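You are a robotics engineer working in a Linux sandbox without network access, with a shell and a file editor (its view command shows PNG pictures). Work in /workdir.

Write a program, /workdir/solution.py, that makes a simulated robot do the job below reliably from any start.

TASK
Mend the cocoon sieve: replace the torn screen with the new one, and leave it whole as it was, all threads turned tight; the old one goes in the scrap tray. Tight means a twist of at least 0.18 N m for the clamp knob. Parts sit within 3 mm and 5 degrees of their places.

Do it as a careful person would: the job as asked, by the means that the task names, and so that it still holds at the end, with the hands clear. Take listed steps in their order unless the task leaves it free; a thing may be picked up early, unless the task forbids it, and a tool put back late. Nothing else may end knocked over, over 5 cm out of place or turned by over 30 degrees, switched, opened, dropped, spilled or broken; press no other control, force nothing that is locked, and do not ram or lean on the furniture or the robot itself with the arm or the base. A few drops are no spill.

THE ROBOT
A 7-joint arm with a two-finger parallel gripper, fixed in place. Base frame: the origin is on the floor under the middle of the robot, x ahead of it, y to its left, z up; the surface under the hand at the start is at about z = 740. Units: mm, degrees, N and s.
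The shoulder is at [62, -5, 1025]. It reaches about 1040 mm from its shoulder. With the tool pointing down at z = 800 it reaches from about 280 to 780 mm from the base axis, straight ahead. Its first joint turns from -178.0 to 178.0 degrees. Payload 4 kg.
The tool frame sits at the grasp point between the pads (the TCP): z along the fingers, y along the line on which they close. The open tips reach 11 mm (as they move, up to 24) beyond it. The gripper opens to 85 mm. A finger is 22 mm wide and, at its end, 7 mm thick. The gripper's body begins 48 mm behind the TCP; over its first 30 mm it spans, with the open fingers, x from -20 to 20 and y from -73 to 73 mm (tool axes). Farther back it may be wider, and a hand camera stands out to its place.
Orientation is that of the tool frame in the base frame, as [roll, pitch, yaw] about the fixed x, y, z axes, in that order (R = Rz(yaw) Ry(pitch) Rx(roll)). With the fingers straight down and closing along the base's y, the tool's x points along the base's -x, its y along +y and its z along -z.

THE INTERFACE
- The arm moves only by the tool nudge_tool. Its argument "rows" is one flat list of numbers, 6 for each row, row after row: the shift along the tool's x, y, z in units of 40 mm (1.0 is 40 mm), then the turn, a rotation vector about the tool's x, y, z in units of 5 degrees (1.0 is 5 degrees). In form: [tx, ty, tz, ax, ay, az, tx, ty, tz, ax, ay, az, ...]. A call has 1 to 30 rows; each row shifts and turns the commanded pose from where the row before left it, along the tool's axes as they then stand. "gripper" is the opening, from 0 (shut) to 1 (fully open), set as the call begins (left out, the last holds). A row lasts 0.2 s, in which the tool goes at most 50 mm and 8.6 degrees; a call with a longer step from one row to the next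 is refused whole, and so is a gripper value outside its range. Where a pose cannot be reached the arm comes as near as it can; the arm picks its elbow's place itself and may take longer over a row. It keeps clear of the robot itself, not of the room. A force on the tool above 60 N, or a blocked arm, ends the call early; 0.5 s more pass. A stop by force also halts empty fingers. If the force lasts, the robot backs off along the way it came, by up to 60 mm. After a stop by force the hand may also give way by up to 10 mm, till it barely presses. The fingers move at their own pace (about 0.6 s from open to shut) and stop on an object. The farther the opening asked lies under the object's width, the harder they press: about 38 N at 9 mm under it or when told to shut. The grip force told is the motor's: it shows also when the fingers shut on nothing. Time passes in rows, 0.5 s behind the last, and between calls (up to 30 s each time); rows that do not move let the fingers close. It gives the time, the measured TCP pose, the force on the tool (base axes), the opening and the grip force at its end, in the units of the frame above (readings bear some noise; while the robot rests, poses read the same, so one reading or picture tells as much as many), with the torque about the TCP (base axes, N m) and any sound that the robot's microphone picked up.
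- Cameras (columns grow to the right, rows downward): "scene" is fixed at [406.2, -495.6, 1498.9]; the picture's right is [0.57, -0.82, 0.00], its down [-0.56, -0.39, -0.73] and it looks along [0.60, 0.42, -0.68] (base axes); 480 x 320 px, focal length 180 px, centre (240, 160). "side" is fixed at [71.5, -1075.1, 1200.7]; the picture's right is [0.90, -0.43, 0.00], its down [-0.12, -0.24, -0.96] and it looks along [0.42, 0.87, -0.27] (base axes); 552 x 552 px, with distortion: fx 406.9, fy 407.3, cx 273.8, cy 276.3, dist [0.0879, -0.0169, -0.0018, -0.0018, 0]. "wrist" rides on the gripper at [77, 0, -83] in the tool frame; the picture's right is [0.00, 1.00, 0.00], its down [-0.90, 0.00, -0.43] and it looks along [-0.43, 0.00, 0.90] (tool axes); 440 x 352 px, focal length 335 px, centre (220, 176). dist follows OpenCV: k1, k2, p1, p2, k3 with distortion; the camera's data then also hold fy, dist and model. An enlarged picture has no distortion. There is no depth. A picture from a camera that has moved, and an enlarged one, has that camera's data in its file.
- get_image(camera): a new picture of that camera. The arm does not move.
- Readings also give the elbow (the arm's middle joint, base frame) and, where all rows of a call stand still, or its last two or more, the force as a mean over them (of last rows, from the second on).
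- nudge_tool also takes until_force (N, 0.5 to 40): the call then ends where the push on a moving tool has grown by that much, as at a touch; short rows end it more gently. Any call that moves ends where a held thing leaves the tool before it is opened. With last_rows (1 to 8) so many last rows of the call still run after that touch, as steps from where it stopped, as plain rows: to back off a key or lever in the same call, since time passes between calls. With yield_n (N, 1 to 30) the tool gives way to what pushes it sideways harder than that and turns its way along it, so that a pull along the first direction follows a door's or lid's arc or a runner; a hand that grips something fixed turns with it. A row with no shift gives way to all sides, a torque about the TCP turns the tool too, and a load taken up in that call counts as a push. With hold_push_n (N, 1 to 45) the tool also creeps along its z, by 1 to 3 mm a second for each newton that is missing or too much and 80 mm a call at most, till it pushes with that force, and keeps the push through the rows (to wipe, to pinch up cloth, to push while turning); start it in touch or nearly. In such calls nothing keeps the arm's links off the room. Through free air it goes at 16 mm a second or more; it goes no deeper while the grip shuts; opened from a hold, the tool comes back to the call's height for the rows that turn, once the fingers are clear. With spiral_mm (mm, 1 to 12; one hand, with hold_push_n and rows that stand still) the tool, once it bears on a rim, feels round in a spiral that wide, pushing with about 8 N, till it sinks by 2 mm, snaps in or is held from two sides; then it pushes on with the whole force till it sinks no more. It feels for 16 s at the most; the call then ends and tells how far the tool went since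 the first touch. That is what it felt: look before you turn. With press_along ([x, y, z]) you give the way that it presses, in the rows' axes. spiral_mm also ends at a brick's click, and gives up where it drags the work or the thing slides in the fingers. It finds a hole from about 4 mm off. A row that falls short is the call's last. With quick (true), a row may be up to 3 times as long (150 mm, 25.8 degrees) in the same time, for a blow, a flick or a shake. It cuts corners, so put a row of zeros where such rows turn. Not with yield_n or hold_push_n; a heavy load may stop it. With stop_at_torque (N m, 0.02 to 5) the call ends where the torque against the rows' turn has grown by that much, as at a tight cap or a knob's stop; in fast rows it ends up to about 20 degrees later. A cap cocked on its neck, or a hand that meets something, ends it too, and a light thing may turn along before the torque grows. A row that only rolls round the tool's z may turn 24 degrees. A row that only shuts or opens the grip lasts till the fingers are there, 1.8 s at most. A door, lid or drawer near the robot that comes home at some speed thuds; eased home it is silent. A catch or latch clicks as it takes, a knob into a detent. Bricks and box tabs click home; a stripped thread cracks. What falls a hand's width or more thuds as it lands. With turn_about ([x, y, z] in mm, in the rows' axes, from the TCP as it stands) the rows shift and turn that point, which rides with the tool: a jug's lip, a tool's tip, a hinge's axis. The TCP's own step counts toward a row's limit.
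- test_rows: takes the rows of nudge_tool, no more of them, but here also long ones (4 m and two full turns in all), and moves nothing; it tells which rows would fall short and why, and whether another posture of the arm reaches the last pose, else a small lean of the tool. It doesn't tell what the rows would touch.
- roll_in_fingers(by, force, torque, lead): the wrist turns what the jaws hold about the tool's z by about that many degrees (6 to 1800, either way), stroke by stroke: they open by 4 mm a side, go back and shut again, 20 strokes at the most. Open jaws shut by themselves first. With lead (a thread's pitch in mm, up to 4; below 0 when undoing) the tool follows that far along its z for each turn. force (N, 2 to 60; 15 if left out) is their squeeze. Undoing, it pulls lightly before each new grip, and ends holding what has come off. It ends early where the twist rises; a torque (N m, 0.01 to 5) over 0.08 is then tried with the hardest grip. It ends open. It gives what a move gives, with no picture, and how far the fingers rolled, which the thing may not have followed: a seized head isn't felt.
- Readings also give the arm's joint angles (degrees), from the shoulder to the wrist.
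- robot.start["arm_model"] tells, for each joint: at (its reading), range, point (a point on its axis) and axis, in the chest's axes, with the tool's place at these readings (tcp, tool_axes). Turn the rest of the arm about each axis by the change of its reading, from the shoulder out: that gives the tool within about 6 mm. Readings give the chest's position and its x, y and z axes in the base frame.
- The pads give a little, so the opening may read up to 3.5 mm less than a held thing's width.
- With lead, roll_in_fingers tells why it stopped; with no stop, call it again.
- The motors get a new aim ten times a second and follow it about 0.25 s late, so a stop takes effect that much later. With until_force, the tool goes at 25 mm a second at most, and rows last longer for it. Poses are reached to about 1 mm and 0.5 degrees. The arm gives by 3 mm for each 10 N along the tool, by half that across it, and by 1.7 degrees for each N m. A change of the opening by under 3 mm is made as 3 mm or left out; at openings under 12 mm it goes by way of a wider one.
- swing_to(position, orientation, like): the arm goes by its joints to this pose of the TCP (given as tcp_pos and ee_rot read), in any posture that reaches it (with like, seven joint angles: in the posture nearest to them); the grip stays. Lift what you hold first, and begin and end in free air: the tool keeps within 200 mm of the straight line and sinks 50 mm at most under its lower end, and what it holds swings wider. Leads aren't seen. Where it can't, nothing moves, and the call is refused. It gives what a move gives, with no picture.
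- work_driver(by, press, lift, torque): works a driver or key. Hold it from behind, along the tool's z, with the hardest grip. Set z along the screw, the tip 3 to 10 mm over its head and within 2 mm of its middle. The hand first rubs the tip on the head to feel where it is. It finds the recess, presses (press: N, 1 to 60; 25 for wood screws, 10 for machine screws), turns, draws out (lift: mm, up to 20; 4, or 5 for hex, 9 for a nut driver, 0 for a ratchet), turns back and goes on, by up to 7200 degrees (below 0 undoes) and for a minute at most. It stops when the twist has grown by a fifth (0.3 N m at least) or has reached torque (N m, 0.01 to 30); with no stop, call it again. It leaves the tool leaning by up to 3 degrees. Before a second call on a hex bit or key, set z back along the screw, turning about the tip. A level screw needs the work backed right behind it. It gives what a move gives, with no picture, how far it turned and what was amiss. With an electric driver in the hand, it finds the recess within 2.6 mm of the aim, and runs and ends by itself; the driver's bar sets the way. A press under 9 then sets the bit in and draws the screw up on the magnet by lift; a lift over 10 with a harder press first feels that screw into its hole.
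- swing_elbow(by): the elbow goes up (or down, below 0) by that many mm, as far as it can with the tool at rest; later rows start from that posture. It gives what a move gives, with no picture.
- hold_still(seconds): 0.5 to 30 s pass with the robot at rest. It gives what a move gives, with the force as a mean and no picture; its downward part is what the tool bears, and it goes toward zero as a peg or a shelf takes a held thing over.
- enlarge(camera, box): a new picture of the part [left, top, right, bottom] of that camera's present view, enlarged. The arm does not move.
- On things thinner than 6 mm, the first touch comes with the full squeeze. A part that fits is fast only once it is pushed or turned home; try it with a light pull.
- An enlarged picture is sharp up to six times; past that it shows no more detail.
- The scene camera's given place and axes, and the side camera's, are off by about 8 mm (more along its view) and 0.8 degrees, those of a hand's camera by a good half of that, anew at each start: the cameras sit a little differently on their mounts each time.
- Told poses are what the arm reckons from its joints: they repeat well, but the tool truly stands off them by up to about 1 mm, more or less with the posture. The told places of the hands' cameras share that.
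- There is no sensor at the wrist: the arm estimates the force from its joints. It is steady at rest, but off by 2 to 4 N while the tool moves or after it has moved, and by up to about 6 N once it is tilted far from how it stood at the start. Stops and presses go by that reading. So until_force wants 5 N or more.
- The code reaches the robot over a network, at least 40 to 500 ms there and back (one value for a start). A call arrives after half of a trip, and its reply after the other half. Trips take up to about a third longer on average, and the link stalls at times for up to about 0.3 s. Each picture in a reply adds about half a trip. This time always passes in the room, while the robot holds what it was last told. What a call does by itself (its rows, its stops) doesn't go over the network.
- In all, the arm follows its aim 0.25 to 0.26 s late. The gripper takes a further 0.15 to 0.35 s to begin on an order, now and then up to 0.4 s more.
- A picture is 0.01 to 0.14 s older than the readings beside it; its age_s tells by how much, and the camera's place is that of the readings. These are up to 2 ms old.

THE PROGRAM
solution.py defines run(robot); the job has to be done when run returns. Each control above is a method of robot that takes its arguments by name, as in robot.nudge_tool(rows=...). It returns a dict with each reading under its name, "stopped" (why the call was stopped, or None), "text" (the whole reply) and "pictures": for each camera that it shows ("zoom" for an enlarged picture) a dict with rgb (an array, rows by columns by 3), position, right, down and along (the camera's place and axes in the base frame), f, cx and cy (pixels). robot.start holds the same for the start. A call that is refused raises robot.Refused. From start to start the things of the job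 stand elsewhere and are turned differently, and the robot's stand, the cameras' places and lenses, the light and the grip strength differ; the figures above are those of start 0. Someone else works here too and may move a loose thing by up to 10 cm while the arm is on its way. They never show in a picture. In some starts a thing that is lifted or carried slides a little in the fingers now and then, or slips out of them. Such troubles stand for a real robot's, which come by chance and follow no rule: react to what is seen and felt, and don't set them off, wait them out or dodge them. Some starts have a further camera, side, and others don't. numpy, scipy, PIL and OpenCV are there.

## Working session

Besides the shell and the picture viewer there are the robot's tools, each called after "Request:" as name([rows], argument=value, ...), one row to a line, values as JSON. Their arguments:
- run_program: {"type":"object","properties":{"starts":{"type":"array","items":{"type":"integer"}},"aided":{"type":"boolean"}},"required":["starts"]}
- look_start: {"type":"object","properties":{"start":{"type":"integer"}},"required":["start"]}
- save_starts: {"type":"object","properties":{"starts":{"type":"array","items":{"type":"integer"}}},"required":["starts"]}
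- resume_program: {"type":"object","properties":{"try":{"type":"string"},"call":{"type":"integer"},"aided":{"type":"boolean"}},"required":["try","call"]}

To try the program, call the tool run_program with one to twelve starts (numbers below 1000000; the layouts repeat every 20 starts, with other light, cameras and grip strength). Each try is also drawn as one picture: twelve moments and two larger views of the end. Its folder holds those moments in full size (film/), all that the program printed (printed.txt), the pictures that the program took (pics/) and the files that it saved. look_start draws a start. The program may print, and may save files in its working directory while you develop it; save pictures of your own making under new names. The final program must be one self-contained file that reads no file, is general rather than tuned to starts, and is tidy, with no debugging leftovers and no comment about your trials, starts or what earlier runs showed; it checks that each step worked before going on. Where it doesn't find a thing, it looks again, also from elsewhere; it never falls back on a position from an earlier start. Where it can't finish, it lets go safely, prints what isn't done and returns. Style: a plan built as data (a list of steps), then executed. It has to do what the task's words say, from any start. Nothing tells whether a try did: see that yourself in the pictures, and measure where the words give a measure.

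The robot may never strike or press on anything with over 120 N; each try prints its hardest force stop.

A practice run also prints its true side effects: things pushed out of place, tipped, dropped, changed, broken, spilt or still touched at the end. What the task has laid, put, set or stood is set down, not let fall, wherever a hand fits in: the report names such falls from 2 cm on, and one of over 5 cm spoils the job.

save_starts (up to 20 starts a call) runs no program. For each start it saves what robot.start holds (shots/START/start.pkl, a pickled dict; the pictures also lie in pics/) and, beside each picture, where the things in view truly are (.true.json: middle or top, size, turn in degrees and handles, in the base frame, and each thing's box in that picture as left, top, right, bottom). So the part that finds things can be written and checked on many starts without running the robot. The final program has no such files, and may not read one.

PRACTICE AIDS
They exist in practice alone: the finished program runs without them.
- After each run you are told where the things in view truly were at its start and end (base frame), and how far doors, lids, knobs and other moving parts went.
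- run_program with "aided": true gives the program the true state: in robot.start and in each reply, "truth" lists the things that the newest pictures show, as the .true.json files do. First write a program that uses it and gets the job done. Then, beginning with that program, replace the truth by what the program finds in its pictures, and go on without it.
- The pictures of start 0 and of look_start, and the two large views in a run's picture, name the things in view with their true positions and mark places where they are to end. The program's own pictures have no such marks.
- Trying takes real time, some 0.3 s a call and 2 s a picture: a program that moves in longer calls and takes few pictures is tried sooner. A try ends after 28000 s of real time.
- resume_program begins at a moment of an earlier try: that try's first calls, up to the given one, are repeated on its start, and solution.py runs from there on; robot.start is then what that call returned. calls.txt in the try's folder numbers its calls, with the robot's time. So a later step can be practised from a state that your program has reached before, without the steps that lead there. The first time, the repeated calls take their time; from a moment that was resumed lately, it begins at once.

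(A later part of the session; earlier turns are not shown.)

Request:
run_program(starts=[20,21,22,23,24,25,26,27,28,29], aided=true)

```text
start 20: the program ran to its end; ended at 20 s after 14 calls; force stops 0; side effects: none; picture: runs/009_start20/film.png
truly, at the start (base frame, mm): sieve pan middle [373.0, 46.0, 809.0], turned -151.0 degrees; new screen middle [642.0, -361.0, 751.0], turned -86.0 degrees; green screen middle [373.0, 46.0, 817.0], turned -151.0 degrees; yellow screen middle [373.0, 46.0, 839.0], turned -151.0 degrees; clamp frame middle [373.0, 46.0, 858.0], turned -151.0 degrees; clamp knob middle [454.0, 92.0, 873.0], turned -151.0 degrees; clamp knob middle [292.0, 1.0, 873.0], turned -151.0 degrees; torn screen middle [373.0, 46.0, 795.0], turned -151.0 degrees; scrap tray top [626.0, 6.0, 744.0], turned -99.0 degrees
truly, at the end (base frame, mm): sieve pan middle [373.0, 46.0, 809.0], turned -151.0 degrees; new screen middle [642.0, -361.0, 751.0], turned -86.0 degrees; green screen middle [373.0, 46.0, 817.0], turned -151.0 degrees; yellow screen middle [373.0, 46.0, 839.0], turned -151.0 degrees; clamp frame middle [373.0, 46.0, 858.0], turned -151.0 degrees; clamp knob middle [454.0, 92.0, 873.0], turned -151.0 degrees; clamp knob middle [292.0, 1.0, 873.0], turned -151.0 degrees; torn screen middle [373.0, 46.0, 795.0], turned -151.0 degrees; scrap tray top [626.0, 6.0, 744.0], turned -99.0 degrees; aerator leaflet middle [889.0, 35.0, 873.0], turned -90.0 degrees; scrap tray middle [626.0, 6.0, 757.0], turned -99.0 degrees
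DONE

start 21: the program ran to its end; ended at 13 s after 7 calls; force stops 0; side effects: none; picture: runs/009_start21/film.png
truly, at the start (base frame, mm): sieve pan middle [663.0, -157.0, 809.0], turned 173.0 degrees; new screen middle [738.0, -347.0, 751.0], turned -85.0 degrees; green screen middle [663.0, -157.0, 817.0], turned 173.0 degrees; yellow screen middle [663.0, -157.0, 839.0], turned 173.0 degrees; clamp frame middle [663.0, -157.0, 858.0], turned 173.0 degrees; clamp knob middle [755.0, -169.0, 873.0], turned 173.0 degrees; clamp knob middle [570.0, -145.0, 873.0], turned 173.0 degrees; torn screen middle [663.0, -157.0, 795.0], turned 173.0 degrees; scrap tray top [715.0, 128.0, 744.0], turned -85.0 degrees
truly, at the end (base frame, mm): sieve pan middle [663.0, -157.0, 809.0], turned 173.0 degrees; new screen middle [738.0, -347.0, 751.0], turned -85.0 degrees; green screen middle [663.0, -157.0, 817.0], turned 173.0 degrees; yellow screen middle [663.0, -157.0, 839.0], turned 173.0 degrees; clamp frame middle [663.0, -157.0, 858.0], turned 173.0 degrees; clamp knob middle [755.0, -169.0, 873.0], turned 173.0 degrees; clamp knob middle [570.0, -145.0, 873.0], turned 173.0 degrees; torn screen middle [663.0, -157.0, 795.0], turned 173.0 degrees; scrap tray top [715.0, 128.0, 744.0], turned -85.0 degrees
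FAILED Trouble('the arm fell short of its goal')

start 22: the program ran to its end; ended at 25 s after 14 calls; force stops 0; side effects: none; picture: runs/009_start22/film.png
truly, at the start (base frame, mm): sieve pan middle [543.0, -275.0, 809.0], turned -164.0 degrees; new screen middle [744.0, -567.0, 751.0], turned -98.0 degrees; green screen middle [543.0, -275.0, 817.0], turned -164.0 degrees; yellow screen middle [543.0, -275.0, 839.0], turned -164.0 degrees; clamp frame middle [543.0, -275.0, 858.0], turned -164.0 degrees; clamp knob middle [632.0, -250.0, 873.0], turned -164.0 degrees; clamp knob middle [453.0, -300.0, 873.0], turned -164.0 degrees; torn screen middle [543.0, -275.0, 795.0], turned -164.0 degrees; scrap tray top [653.0, 71.0, 744.0], turned -108.0 degrees; scrap tray middle [653.0, 71.0, 757.0], turned -108.0 degrees
truly, at the end (base frame, mm): sieve pan middle [543.0, -275.0, 809.0], turned -164.0 degrees; new screen middle [744.0, -567.0, 751.0], turned -98.0 degrees; green screen middle [543.0, -275.0, 817.0], turned -164.0 degrees; yellow screen middle [543.0, -275.0, 839.0], turned -164.0 degrees; clamp frame middle [543.0, -275.0, 858.0], turned -164.0 degrees; clamp knob middle [632.0, -250.0, 873.0], turned -164.0 degrees; clamp knob middle [453.0, -300.0, 873.0], turned -164.0 degrees; torn screen middle [543.0, -275.0, 795.0], turned -164.0 degrees; scrap tray top [653.0, 71.0, 744.0], turned -108.0 degrees; scrap tray middle [653.0, 71.0, 757.0], turned -108.0 degrees; aerator leaflet middle [939.0, -15.0, 873.0], turned -90.0 degrees; small clay pot middle [835.0, 280.0, 768.0], turned -90.0 degrees
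DONE

start 23: the program ran to its end; ended at 25 s after 14 calls; force stops 0; side effects: none; picture: runs/009_start23/film.png
truly, at the start (base frame, mm): sieve pan middle [464.0, -23.0, 809.0], turned -177.0 degrees; new screen middle [698.0, -537.0, 751.0], turned -90.0 degrees; green screen middle [464.0, -23.0, 817.0], turned -177.0 degrees; yellow screen middle [464.0, -23.0, 839.0], turned -177.0 degrees; clamp frame middle [464.0, -23.0, 858.0], turned -177.0 degrees; clamp knob middle [557.0, -18.0, 873.0], turned -177.0 degrees; clamp knob middle [371.0, -27.0, 873.0], turned -177.0 degrees; torn screen middle [464.0, -23.0, 795.0], turned -177.0 degrees; scrap tray top [710.0, -5.0, 744.0], turned -86.0 degrees
truly, at the end (base frame, mm): sieve pan middle [464.0, -23.0, 809.0], turned -177.0 degrees; new screen middle [698.0, -537.0, 751.0], turned -90.0 degrees; green screen middle [464.0, -23.0, 817.0], turned -177.0 degrees; yellow screen middle [464.0, -23.0, 839.0], turned -177.0 degrees; clamp frame middle [464.0, -23.0, 858.0], turned -177.0 degrees; clamp knob middle [557.0, -18.0, 873.0], turned -177.0 degrees; clamp knob middle [371.0, -27.0, 873.0], turned -177.0 degrees; torn screen middle [464.0, -23.0, 795.0], turned -177.0 degrees; scrap tray top [710.0, -5.0, 744.0], turned -86.0 degrees; scrap tray middle [710.0, -5.0, 757.0], turned -86.0 degrees; aerator leaflet middle [939.0, -15.0, 873.0], turned -90.0 degrees; small clay pot middle [835.0, 280.0, 768.0], turned -90.0 degrees
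DONE

start 24: the program ran to its end; ended at 23 s after 14 calls; force stops 0; side effects: none; picture: runs/009_start24/film.png
truly, at the start (base frame, mm): sieve pan middle [552.0, 131.0, 809.0], turned 170.0 degrees; new screen middle [739.0, -338.0, 751.0], turned -103.0 degrees; green screen middle [552.0, 131.0, 817.0], turned 170.0 degrees; yellow screen middle [552.0, 131.0, 839.0], turned 170.0 degrees; clamp frame middle [552.0, 131.0, 858.0], turned 170.0 degrees; clamp knob middle [644.0, 116.0, 873.0], turned 170.0 degrees; clamp knob middle [461.0, 147.0, 873.0], turned 170.0 degrees; torn screen middle [552.0, 131.0, 795.0], turned 170.0 degrees; scrap tray top [782.0, 130.0, 744.0], turned -90.0 degrees
truly, at the end (base frame, mm): sieve pan middle [552.0, 131.0, 809.0], turned 170.0 degrees; new screen middle [739.0, -338.0, 751.0], turned -103.0 degrees; green screen middle [552.0, 131.0, 817.0], turned 170.0 degrees; yellow screen middle [552.0, 131.0, 839.0], turned 170.0 degrees; clamp frame middle [552.0, 131.0, 858.0], turned 170.0 degrees; clamp knob middle [644.0, 116.0, 873.0], turned 170.0 degrees; clamp knob middle [461.0, 147.0, 873.0], turned 170.0 degrees; torn screen middle [552.0, 131.0, 795.0], turned 170.0 degrees; scrap tray top [782.0, 130.0, 744.0], turned -90.0 degrees; scrap tray middle [782.0, 130.0, 757.0], turned -90.0 degrees; aerator leaflet middle [989.0, 85.0, 873.0], turned -90.0 degrees
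DONE

start 25: the program ran to its end; ended at 26 s after 14 calls; force stops 0; side effects: none; picture: runs/009_start25/film.png
truly, at the start (base frame, mm): sieve pan middle [460.0, -119.0, 809.0], turned -172.0 degrees; new screen middle [693.0, -477.0, 751.0], turned -91.0 degrees; green screen middle [460.0, -119.0, 817.0], turned -172.0 degrees; yellow screen middle [460.0, -119.0, 839.0], turned -172.0 degrees; clamp frame middle [460.0, -119.0, 858.0], turned -172.0 degrees; clamp knob middle [552.0, -107.0, 873.0], turned -172.0 degrees; clamp knob middle [368.0, -132.0, 873.0], turned -172.0 degrees; torn screen middle [460.0, -119.0, 795.0], turned -172.0 degrees; scrap tray top [683.0, -14.0, 744.0], turned -89.0 degrees
truly, at the end (base frame, mm): sieve pan middle [460.0, -119.0, 809.0], turned -172.0 degrees; new screen middle [693.0, -477.0, 751.0], turned -91.0 degrees; green screen middle [460.0, -119.0, 817.0], turned -172.0 degrees; yellow screen middle [460.0, -119.0, 839.0], turned -172.0 degrees; clamp frame middle [460.0, -119.0, 858.0], turned -172.0 degrees; clamp knob middle [552.0, -107.0, 873.0], turned -172.0 degrees; clamp knob middle [368.0, -132.0, 873.0], turned -172.0 degrees; torn screen middle [460.0, -119.0, 795.0], turned -172.0 degrees; scrap tray top [683.0, -14.0, 744.0], turned -89.0 degrees; small clay pot middle [785.0, 230.0, 768.0], turned -90.0 degrees; aerator leaflet middle [889.0, -65.0, 873.0], turned -90.0 degrees; scrap tray middle [683.0, -14.0, 757.0], turned -89.0 degrees; small clay pot middle [860.0, 265.0, 768.0], turned -90.0 degrees
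DONE

start 26: the program ran to its end; ended at 27 s after 14 calls; force stops 0; side effects: none; picture: runs/009_start26/film.png
truly, at the start (base frame, mm): sieve pan middle [494.0, -147.0, 809.0], turned -147.0 degrees; new screen middle [768.0, -472.0, 751.0], turned -91.0 degrees; green screen middle [494.0, -147.0, 817.0], turned -147.0 degrees; yellow screen middle [494.0, -147.0, 839.0], turned -147.0 degrees; clamp frame middle [494.0, -147.0, 858.0], turned -147.0 degrees; clamp knob middle [572.0, -97.0, 873.0], turned -147.0 degrees; clamp knob middle [415.0, -198.0, 873.0], turned -147.0 degrees; torn screen middle [494.0, -147.0, 795.0], turned -147.0 degrees; scrap tray top [755.0, 32.0, 744.0], turned -105.0 degrees
truly, at the end (base frame, mm): sieve pan middle [494.0, -147.0, 809.0], turned -147.0 degrees; new screen middle [768.0, -472.0, 751.0], turned -91.0 degrees; green screen middle [494.0, -147.0, 817.0], turned -147.0 degrees; yellow screen middle [494.0, -147.0, 839.0], turned -147.0 degrees; clamp frame middle [494.0, -147.0, 858.0], turned -147.0 degrees; clamp knob middle [572.0, -97.0, 873.0], turned -147.0 degrees; clamp knob middle [415.0, -198.0, 873.0], turned -147.0 degrees; torn screen middle [494.0, -147.0, 795.0], turned -147.0 degrees; scrap tray top [755.0, 32.0, 744.0], turned -105.0 degrees; scrap tray middle [755.0, 32.0, 757.0], turned -105.0 degrees; small clay pot middle [885.0, 230.0, 768.0], turned -90.0 degrees
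DONE

start 27: the program ran to its end; ended at 23 s after 14 calls; force stops 0; side effects: none; picture: runs/009_start27/film.png
truly, at the start (base frame, mm): sieve pan middle [563.0, 51.0, 809.0], turned -171.0 degrees; new screen middle [814.0, -463.0, 751.0], turned -97.0 degrees; green screen middle [563.0, 51.0, 817.0], turned -171.0 degrees; yellow screen middle [563.0, 51.0, 839.0], turned -171.0 degrees; clamp frame middle [563.0, 51.0, 858.0], turned -171.0 degrees; clamp knob middle [655.0, 66.0, 873.0], turned -171.0 degrees; clamp knob middle [471.0, 37.0, 873.0], turned -171.0 degrees; torn screen middle [563.0, 51.0, 795.0], turned -171.0 degrees; scrap tray top [800.0, 102.0, 744.0], turned -86.0 degrees
truly, at the end (base frame, mm): sieve pan middle [563.0, 51.0, 809.0], turned -171.0 degrees; new screen middle [814.0, -463.0, 751.0], turned -97.0 degrees; green screen middle [563.0, 51.0, 817.0], turned -171.0 degrees; yellow screen middle [563.0, 51.0, 839.0], turned -171.0 degrees; clamp frame middle [563.0, 51.0, 858.0], turned -171.0 degrees; clamp knob middle [655.0, 66.0, 873.0], turned -171.0 degrees; clamp knob middle [471.0, 37.0, 873.0], turned -171.0 degrees; torn screen middle [563.0, 51.0, 795.0], turned -171.0 degrees; scrap tray top [800.0, 102.0, 744.0], turned -86.0 degrees; scrap tray middle [800.0, 102.0, 757.0], turned -86.0 degrees
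DONE

start 28: the program ran to its end; ended at 21 s after 14 calls; force stops 0; side effects: none; picture: runs/009_start28/film.png
truly, at the start (base frame, mm): sieve pan middle [495.0, -49.0, 809.0], turned 167.0 degrees; new screen middle [741.0, -483.0, 751.0], turned -90.0 degrees; green screen middle [495.0, -49.0, 817.0], turned 167.0 degrees; yellow screen middle [495.0, -49.0, 839.0], turned 167.0 degrees; clamp frame middle [495.0, -49.0, 858.0], turned 167.0 degrees; clamp knob middle [586.0, -70.0, 873.0], turned 167.0 degrees; clamp knob middle [404.0, -28.0, 873.0], turned 167.0 degrees; torn screen middle [495.0, -49.0, 795.0], turned 167.0 degrees; scrap tray top [745.0, -84.0, 744.0], turned -102.0 degrees
truly, at the end (base frame, mm): sieve pan middle [495.0, -49.0, 809.0], turned 167.0 degrees; new screen middle [741.0, -483.0, 751.0], turned -90.0 degrees; green screen middle [495.0, -49.0, 817.0], turned 167.0 degrees; yellow screen middle [495.0, -49.0, 839.0], turned 167.0 degrees; clamp frame middle [495.0, -49.0, 858.0], turned 167.0 degrees; clamp knob middle [586.0, -70.0, 873.0], turned 167.0 degrees; clamp knob middle [404.0, -28.0, 873.0], turned 167.0 degrees; torn screen middle [495.0, -49.0, 795.0], turned 167.0 degrees; scrap tray top [745.0, -84.0, 744.0], turned -102.0 degrees; small clay pot middle [885.0, 230.0, 768.0], turned -90.0 degrees
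DONE

start 29: the program ran to its end; ended at 23 s after 14 calls; force stops 0; side effects: none; picture: runs/009_start29/film.png
truly, at the start (base frame, mm): sieve pan middle [438.0, 37.0, 809.0], turned -144.0 degrees; new screen middle [724.0, -408.0, 751.0], turned -93.0 degrees; green screen middle [438.0, 37.0, 817.0], turned -144.0 degrees; yellow screen middle [438.0, 37.0, 839.0], turned -144.0 degrees; clamp frame middle [438.0, 37.0, 858.0], turned -144.0 degrees; clamp knob middle [513.0, 92.0, 873.0], turned -144.0 degrees; clamp knob middle [363.0, -18.0, 873.0], turned -144.0 degrees; torn screen middle [438.0, 37.0, 795.0], turned -144.0 degrees; scrap tray top [710.0, 148.0, 744.0], turned -86.0 degrees
truly, at the end (base frame, mm): sieve pan middle [438.0, 37.0, 809.0], turned -144.0 degrees; new screen middle [724.0, -408.0, 751.0], turned -93.0 degrees; green screen middle [438.0, 37.0, 817.0], turned -144.0 degrees; yellow screen middle [438.0, 37.0, 839.0], turned -144.0 degrees; clamp frame middle [438.0, 37.0, 858.0], turned -144.0 degrees; clamp knob middle [513.0, 92.0, 873.0], turned -144.0 degrees; clamp knob middle [363.0, -18.0, 873.0], turned -144.0 degrees; torn screen middle [438.0, 37.0, 795.0], turned -144.0 degrees; scrap tray top [710.0, 148.0, 744.0], turned -86.0 degrees; aerator leaflet middle [939.0, 85.0, 873.0], turned -90.0 degrees; scrap tray middle [710.0, 148.0, 757.0], turned -86.0 degrees
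DONE
```

Request:
run_program(starts=[30,31,32,33,34,35,36,37,38,39], aided=true)

```text
start 30: the program ran to its end; ended at 49 s after 30 calls; force stops 0; side effects: none; picture: runs/010_start30/film.png
truly, at the start (base frame, mm): sieve pan middle [544.0, -287.0, 809.0], turned 135.0 degrees; new screen middle [625.0, -535.0, 751.0], turned -85.0 degrees; green screen middle [544.0, -287.0, 817.0], turned 135.0 degrees; yellow screen middle [544.0, -287.0, 839.0], turned 135.0 degrees; clamp frame middle [544.0, -287.0, 858.0], turned 135.0 degrees; clamp knob middle [609.0, -353.0, 873.0], turned 135.0 degrees; clamp knob middle [478.0, -221.0, 873.0], turned 135.0 degrees; torn screen middle [544.0, -287.0, 795.0], turned 135.0 degrees; scrap tray top [618.0, 53.0, 744.0], turned -100.0 degrees
truly, at the end (base frame, mm): sieve pan middle [544.0, -287.0, 809.0], turned 135.0 degrees; new screen middle [625.0, -535.0, 751.0], turned -85.0 degrees; green screen middle [544.0, -287.0, 817.0], turned 135.0 degrees; yellow screen middle [544.0, -287.0, 839.0], turned 135.0 degrees; clamp frame middle [544.0, -287.0, 858.0], turned 135.0 degrees; clamp knob middle [609.0, -353.0, 873.0], turned 135.0 degrees; clamp knob middle [478.0, -221.0, 873.0], turned 135.0 degrees; torn screen middle [544.0, -287.0, 795.0], turned 135.0 degrees; scrap tray top [618.0, 53.0, 744.0], turned -100.0 degrees
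FAILED Trouble('not found: sieve')

start 31: the program ran to its end; ended at 21 s after 14 calls; force stops 0; side effects: none; picture: runs/010_start31/film.png
truly, at the start (base frame, mm): sieve pan middle [690.0, -298.0, 809.0], turned 177.0 degrees; new screen middle [846.0, -588.0, 751.0], turned -98.0 degrees; green screen middle [690.0, -298.0, 817.0], turned 177.0 degrees; yellow screen middle [690.0, -298.0, 839.0], turned 177.0 degrees; clamp frame middle [690.0, -298.0, 858.0], turned 177.0 degrees; clamp knob middle [783.0, -303.0, 873.0], turned 177.0 degrees; clamp knob middle [597.0, -292.0, 873.0], turned 177.0 degrees; torn screen middle [690.0, -298.0, 795.0], turned 177.0 degrees; scrap tray top [740.0, -1.0, 744.0], turned -111.0 degrees
truly, at the end (base frame, mm): sieve pan middle [690.0, -298.0, 809.0], turned 177.0 degrees; new screen middle [846.0, -588.0, 751.0], turned -98.0 degrees; green screen middle [690.0, -298.0, 817.0], turned 177.0 degrees; yellow screen middle [690.0, -298.0, 839.0], turned 177.0 degrees; clamp frame middle [690.0, -298.0, 858.0], turned 177.0 degrees; clamp knob middle [783.0, -303.0, 873.0], turned 177.0 degrees; clamp knob middle [597.0, -292.0, 873.0], turned 177.0 degrees; torn screen middle [690.0, -298.0, 795.0], turned 177.0 degrees; scrap tray top [740.0, -1.0, 744.0], turned -111.0 degrees; scrap tray middle [740.0, -1.0, 757.0], turned -111.0 degrees
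DONE

start 32: the program ran to its end; ended at 19 s after 14 calls; force stops 0; side effects: none; picture: runs/010_start32/film.png
truly, at the start (base frame, mm): sieve pan middle [366.0, -66.0, 809.0], turned -129.0 degrees; new screen middle [706.0, -408.0, 751.0], turned -91.0 degrees; green screen middle [366.0, -66.0, 817.0], turned -129.0 degrees; yellow screen middle [366.0, -66.0, 839.0], turned -129.0 degrees; clamp frame middle [366.0, -66.0, 858.0], turned -129.0 degrees; clamp knob middle [424.0, 7.0, 873.0], turned -129.0 degrees; clamp knob middle [307.0, -138.0, 873.0], turned -129.0 degrees; torn screen middle [366.0, -66.0, 795.0], turned -129.0 degrees; scrap tray top [645.0, -67.0, 744.0], turned -64.0 degrees; scrap tray middle [645.0, -67.0, 757.0], turned -64.0 degrees
truly, at the end (base frame, mm): sieve pan middle [366.0, -66.0, 809.0], turned -129.0 degrees; new screen middle [706.0, -408.0, 751.0], turned -91.0 degrees; green screen middle [366.0, -66.0, 817.0], turned -129.0 degrees; yellow screen middle [366.0, -66.0, 839.0], turned -129.0 degrees; clamp frame middle [366.0, -66.0, 858.0], turned -129.0 degrees; clamp knob middle [424.0, 7.0, 873.0], turned -129.0 degrees; clamp knob middle [307.0, -138.0, 873.0], turned -129.0 degrees; torn screen middle [366.0, -66.0, 795.0], turned -129.0 degrees; scrap tray top [645.0, -67.0, 744.0], turned -64.0 degrees; aerator leaflet middle [939.0, -15.0, 873.0], turned -90.0 degrees; small clay pot middle [835.0, 280.0, 768.0], turned -90.0 degrees; scrap tray middle [645.0, -67.0, 757.0], turned -64.0 degrees
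DONE

start 33: the program ran to its end; ended at 20 s after 14 calls; force stops 0; side effects: none; picture: runs/010_start33/film.png
truly, at the start (base frame, mm): sieve pan middle [339.0, 55.0, 809.0], turned -139.0 degrees; new screen middle [699.0, -376.0, 751.0], turned -93.0 degrees; green screen middle [339.0, 55.0, 817.0], turned -139.0 degrees; yellow screen middle [339.0, 55.0, 839.0], turned -139.0 degrees; clamp frame middle [339.0, 55.0, 858.0], turned -139.0 degrees; clamp knob middle [410.0, 116.0, 873.0], turned -139.0 degrees; clamp knob middle [269.0, -5.0, 873.0], turned -139.0 degrees; torn screen middle [339.0, 55.0, 795.0], turned -139.0 degrees; scrap tray top [614.0, -7.0, 744.0], turned -82.0 degrees
truly, at the end (base frame, mm): sieve pan middle [339.0, 55.0, 809.0], turned -139.0 degrees; new screen middle [699.0, -376.0, 751.0], turned -93.0 degrees; green screen middle [339.0, 55.0, 817.0], turned -139.0 degrees; yellow screen middle [339.0, 55.0, 839.0], turned -139.0 degrees; clamp frame middle [339.0, 55.0, 858.0], turned -139.0 degrees; clamp knob middle [410.0, 116.0, 873.0], turned -139.0 degrees; clamp knob middle [269.0, -5.0, 873.0], turned -139.0 degrees; torn screen middle [339.0, 55.0, 795.0], turned -139.0 degrees; scrap tray top [614.0, -7.0, 744.0], turned -82.0 degrees; aerator leaflet middle [889.0, 35.0, 873.0], turned -90.0 degrees; scrap tray middle [614.0, -7.0, 757.0], turned -82.0 degrees
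DONE

start 34: the program ran to its end; ended at 24 s after 14 calls; force stops 0; side effects: none; picture: runs/010_start34/film.png
truly, at the start (base frame, mm): sieve pan middle [536.0, -262.0, 809.0], turned 152.0 degrees; new screen middle [644.0, -510.0, 751.0], turned -81.0 degrees; green screen middle [536.0, -262.0, 817.0], turned 152.0 degrees; yellow screen middle [536.0, -262.0, 839.0], turned 152.0 degrees; clamp frame middle [536.0, -262.0, 858.0], turned 152.0 degrees; clamp knob middle [618.0, -305.0, 873.0], turned 152.0 degrees; clamp knob middle [453.0, -219.0, 873.0], turned 152.0 degrees; torn screen middle [536.0, -262.0, 795.0], turned 152.0 degrees; scrap tray top [648.0, 35.0, 744.0], turned -84.0 degrees
truly, at the end (base frame, mm): sieve pan middle [536.0, -262.0, 809.0], turned 152.0 degrees; new screen middle [644.0, -510.0, 751.0], turned -81.0 degrees; green screen middle [536.0, -262.0, 817.0], turned 152.0 degrees; yellow screen middle [536.0, -262.0, 839.0], turned 152.0 degrees; clamp frame middle [536.0, -262.0, 858.0], turned 152.0 degrees; clamp knob middle [618.0, -305.0, 873.0], turned 152.0 degrees; clamp knob middle [453.0, -219.0, 873.0], turned 152.0 degrees; torn screen middle [536.0, -262.0, 795.0], turned 152.0 degrees; scrap tray top [648.0, 35.0, 744.0], turned -84.0 degrees; aerator leaflet middle [889.0, -15.0, 873.0], turned -90.0 degrees; scrap tray middle [648.0, 35.0, 757.0], turned -84.0 degrees; small clay pot middle [785.0, 280.0, 768.0], turned -90.0 degrees
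DONE

start 35: the program ran to its end; ended at 23 s after 14 calls; force stops 0; side effects: none; picture: runs/010_start35/film.png
truly, at the start (base frame, mm): sieve pan middle [646.0, -199.0, 809.0], turned 173.0 degrees; new screen middle [728.0, -447.0, 751.0], turned -94.0 degrees; green screen middle [646.0, -199.0, 817.0], turned 173.0 degrees; yellow screen middle [646.0, -199.0, 839.0], turned 173.0 degrees; clamp frame middle [646.0, -199.0, 858.0], turned 173.0 degrees; clamp knob middle [738.0, -210.0, 873.0], turned 173.0 degrees; clamp knob middle [553.0, -188.0, 873.0], turned 173.0 degrees; torn screen middle [646.0, -199.0, 795.0], turned 173.0 degrees; scrap tray top [697.0, 100.0, 744.0], turned -91.0 degrees; scrap tray middle [697.0, 100.0, 757.0], turned -91.0 degrees
truly, at the end (base frame, mm): sieve pan middle [646.0, -199.0, 809.0], turned 173.0 degrees; new screen middle [728.0, -447.0, 751.0], turned -94.0 degrees; green screen middle [646.0, -199.0, 817.0], turned 173.0 degrees; yellow screen middle [646.0, -199.0, 839.0], turned 173.0 degrees; clamp frame middle [646.0, -199.0, 858.0], turned 173.0 degrees; clamp knob middle [738.0, -210.0, 873.0], turned 173.0 degrees; clamp knob middle [553.0, -188.0, 873.0], turned 173.0 degrees; torn screen middle [646.0, -199.0, 795.0], turned 173.0 degrees; scrap tray top [697.0, 100.0, 744.0], turned -91.0 degrees; scrap tray middle [697.0, 100.0, 757.0], turned -91.0 degrees; aerator leaflet middle [939.0, 35.0, 873.0], turned -90.0 degrees
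DONE

start 36: the program ran to its end; ended at 22 s after 14 calls; force stops 0; side effects: none; picture: runs/010_start36/film.png
truly, at the start (base frame, mm): sieve pan middle [664.0, -136.0, 809.0], turned 166.0 degrees; new screen middle [757.0, -390.0, 751.0], turned -83.0 degrees; green screen middle [664.0, -136.0, 817.0], turned 166.0 degrees; yellow screen middle [664.0, -136.0, 839.0], turned 166.0 degrees; clamp frame middle [664.0, -136.0, 858.0], turned 166.0 degrees; clamp knob middle [754.0, -158.0, 873.0], turned 166.0 degrees; clamp knob middle [574.0, -114.0, 873.0], turned 166.0 degrees; torn screen middle [664.0, -136.0, 795.0], turned 166.0 degrees; scrap tray top [712.0, 170.0, 744.0], turned -103.0 degrees
truly, at the end (base frame, mm): sieve pan middle [664.0, -136.0, 809.0], turned 166.0 degrees; new screen middle [757.0, -390.0, 751.0], turned -83.0 degrees; green screen middle [664.0, -136.0, 817.0], turned 166.0 degrees; yellow screen middle [664.0, -136.0, 839.0], turned 166.0 degrees; clamp frame middle [664.0, -136.0, 858.0], turned 166.0 degrees; clamp knob middle [754.0, -158.0, 873.0], turned 166.0 degrees; clamp knob middle [574.0, -114.0, 873.0], turned 166.0 degrees; torn screen middle [664.0, -136.0, 795.0], turned 166.0 degrees; scrap tray top [712.0, 170.0, 744.0], turned -103.0 degrees; scrap tray middle [712.0, 170.0, 757.0], turned -103.0 degrees; aerator leaflet middle [989.0, 85.0, 873.0], turned -90.0 degrees
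DONE

start 37: the program ran to its end; ended at 24 s after 14 calls; force stops 0; side effects: none; picture: runs/010_start37/film.png
truly, at the start (base frame, mm): sieve pan middle [549.0, -152.0, 809.0], turned -169.0 degrees; new screen middle [741.0, -402.0, 751.0], turned -96.0 degrees; green screen middle [549.0, -152.0, 817.0], turned -169.0 degrees; yellow screen middle [549.0, -152.0, 839.0], turned -169.0 degrees; clamp frame middle [549.0, -152.0, 858.0], turned -169.0 degrees; clamp knob middle [640.0, -135.0, 873.0], turned -169.0 degrees; clamp knob middle [457.0, -169.0, 873.0], turned -169.0 degrees; torn screen middle [549.0, -152.0, 795.0], turned -169.0 degrees; scrap tray top [695.0, 110.0, 744.0], turned -72.0 degrees
truly, at the end (base frame, mm): sieve pan middle [549.0, -152.0, 809.0], turned -169.0 degrees; new screen middle [741.0, -402.0, 751.0], turned -96.0 degrees; green screen middle [549.0, -152.0, 817.0], turned -169.0 degrees; yellow screen middle [549.0, -152.0, 839.0], turned -169.0 degrees; clamp frame middle [549.0, -152.0, 858.0], turned -169.0 degrees; clamp knob middle [640.0, -135.0, 873.0], turned -169.0 degrees; clamp knob middle [457.0, -169.0, 873.0], turned -169.0 degrees; torn screen middle [549.0, -152.0, 795.0], turned -169.0 degrees; scrap tray top [695.0, 110.0, 744.0], turned -72.0 degrees; scrap tray middle [695.0, 110.0, 757.0], turned -72.0 degrees
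DONE

start 38: the program ran to its end; ended at 24 s after 14 calls; force stops 0; side effects: none; picture: runs/010_start38/film.png
truly, at the start (base frame, mm): sieve pan middle [386.0, -256.0, 809.0], turned -128.0 degrees; new screen middle [717.0, -477.0, 751.0], turned -83.0 degrees; green screen middle [386.0, -256.0, 817.0], turned -128.0 degrees; yellow screen middle [386.0, -256.0, 839.0], turned -128.0 degrees; clamp frame middle [386.0, -256.0, 858.0], turned -128.0 degrees; clamp knob middle [443.0, -183.0, 873.0], turned -128.0 degrees; clamp knob middle [329.0, -330.0, 873.0], turned -128.0 degrees; torn screen middle [386.0, -256.0, 795.0], turned -128.0 degrees; scrap tray top [686.0, 3.0, 744.0], turned -106.0 degrees
truly, at the end (base frame, mm): sieve pan middle [386.0, -256.0, 809.0], turned -128.0 degrees; new screen middle [717.0, -477.0, 751.0], turned -83.0 degrees; green screen middle [386.0, -256.0, 817.0], turned -128.0 degrees; yellow screen middle [386.0, -256.0, 839.0], turned -128.0 degrees; clamp frame middle [386.0, -256.0, 858.0], turned -128.0 degrees; clamp knob middle [443.0, -183.0, 873.0], turned -128.0 degrees; clamp knob middle [329.0, -330.0, 873.0], turned -128.0 degrees; torn screen middle [386.0, -256.0, 795.0], turned -128.0 degrees; scrap tray top [686.0, 3.0, 744.0], turned -106.0 degrees; scrap tray middle [686.0, 3.0, 757.0], turned -106.0 degrees; aerator leaflet middle [939.0, -15.0, 873.0], turned -90.0 degrees; small clay pot middle [835.0, 280.0, 768.0], turned -90.0 degrees
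DONE

start 39: the program ran to its end; ended at 24 s after 14 calls; force stops 0; side effects: none; picture: runs/010_start39/film.png
truly, at the start (base frame, mm): sieve pan middle [442.0, -45.0, 809.0], turned -134.0 degrees; new screen middle [791.0, -476.0, 751.0], turned -94.0 degrees; green screen middle [442.0, -45.0, 817.0], turned -134.0 degrees; yellow screen middle [442.0, -45.0, 839.0], turned -134.0 degrees; clamp frame middle [442.0, -45.0, 858.0], turned -134.0 degrees; clamp knob middle [506.0, 22.0, 873.0], turned -134.0 degrees; clamp knob middle [378.0, -113.0, 873.0], turned -134.0 degrees; torn screen middle [442.0, -45.0, 795.0], turned -134.0 degrees; scrap tray top [718.0, 50.0, 744.0], turned -98.0 degrees
truly, at the end (base frame, mm): sieve pan middle [442.0, -45.0, 809.0], turned -134.0 degrees; new screen middle [791.0, -476.0, 751.0], turned -94.0 degrees; green screen middle [442.0, -45.0, 817.0], turned -134.0 degrees; yellow screen middle [442.0, -45.0, 839.0], turned -134.0 degrees; clamp frame middle [442.0, -45.0, 858.0], turned -134.0 degrees; clamp knob middle [506.0, 22.0, 873.0], turned -134.0 degrees; clamp knob middle [378.0, -113.0, 873.0], turned -134.0 degrees; torn screen middle [442.0, -45.0, 795.0], turned -134.0 degrees; scrap tray top [718.0, 50.0, 744.0], turned -98.0 degrees; scrap tray middle [718.0, 50.0, 757.0], turned -98.0 degrees; aerator leaflet middle [989.0, -15.0, 873.0], turned -90.0 degrees
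DONE
```

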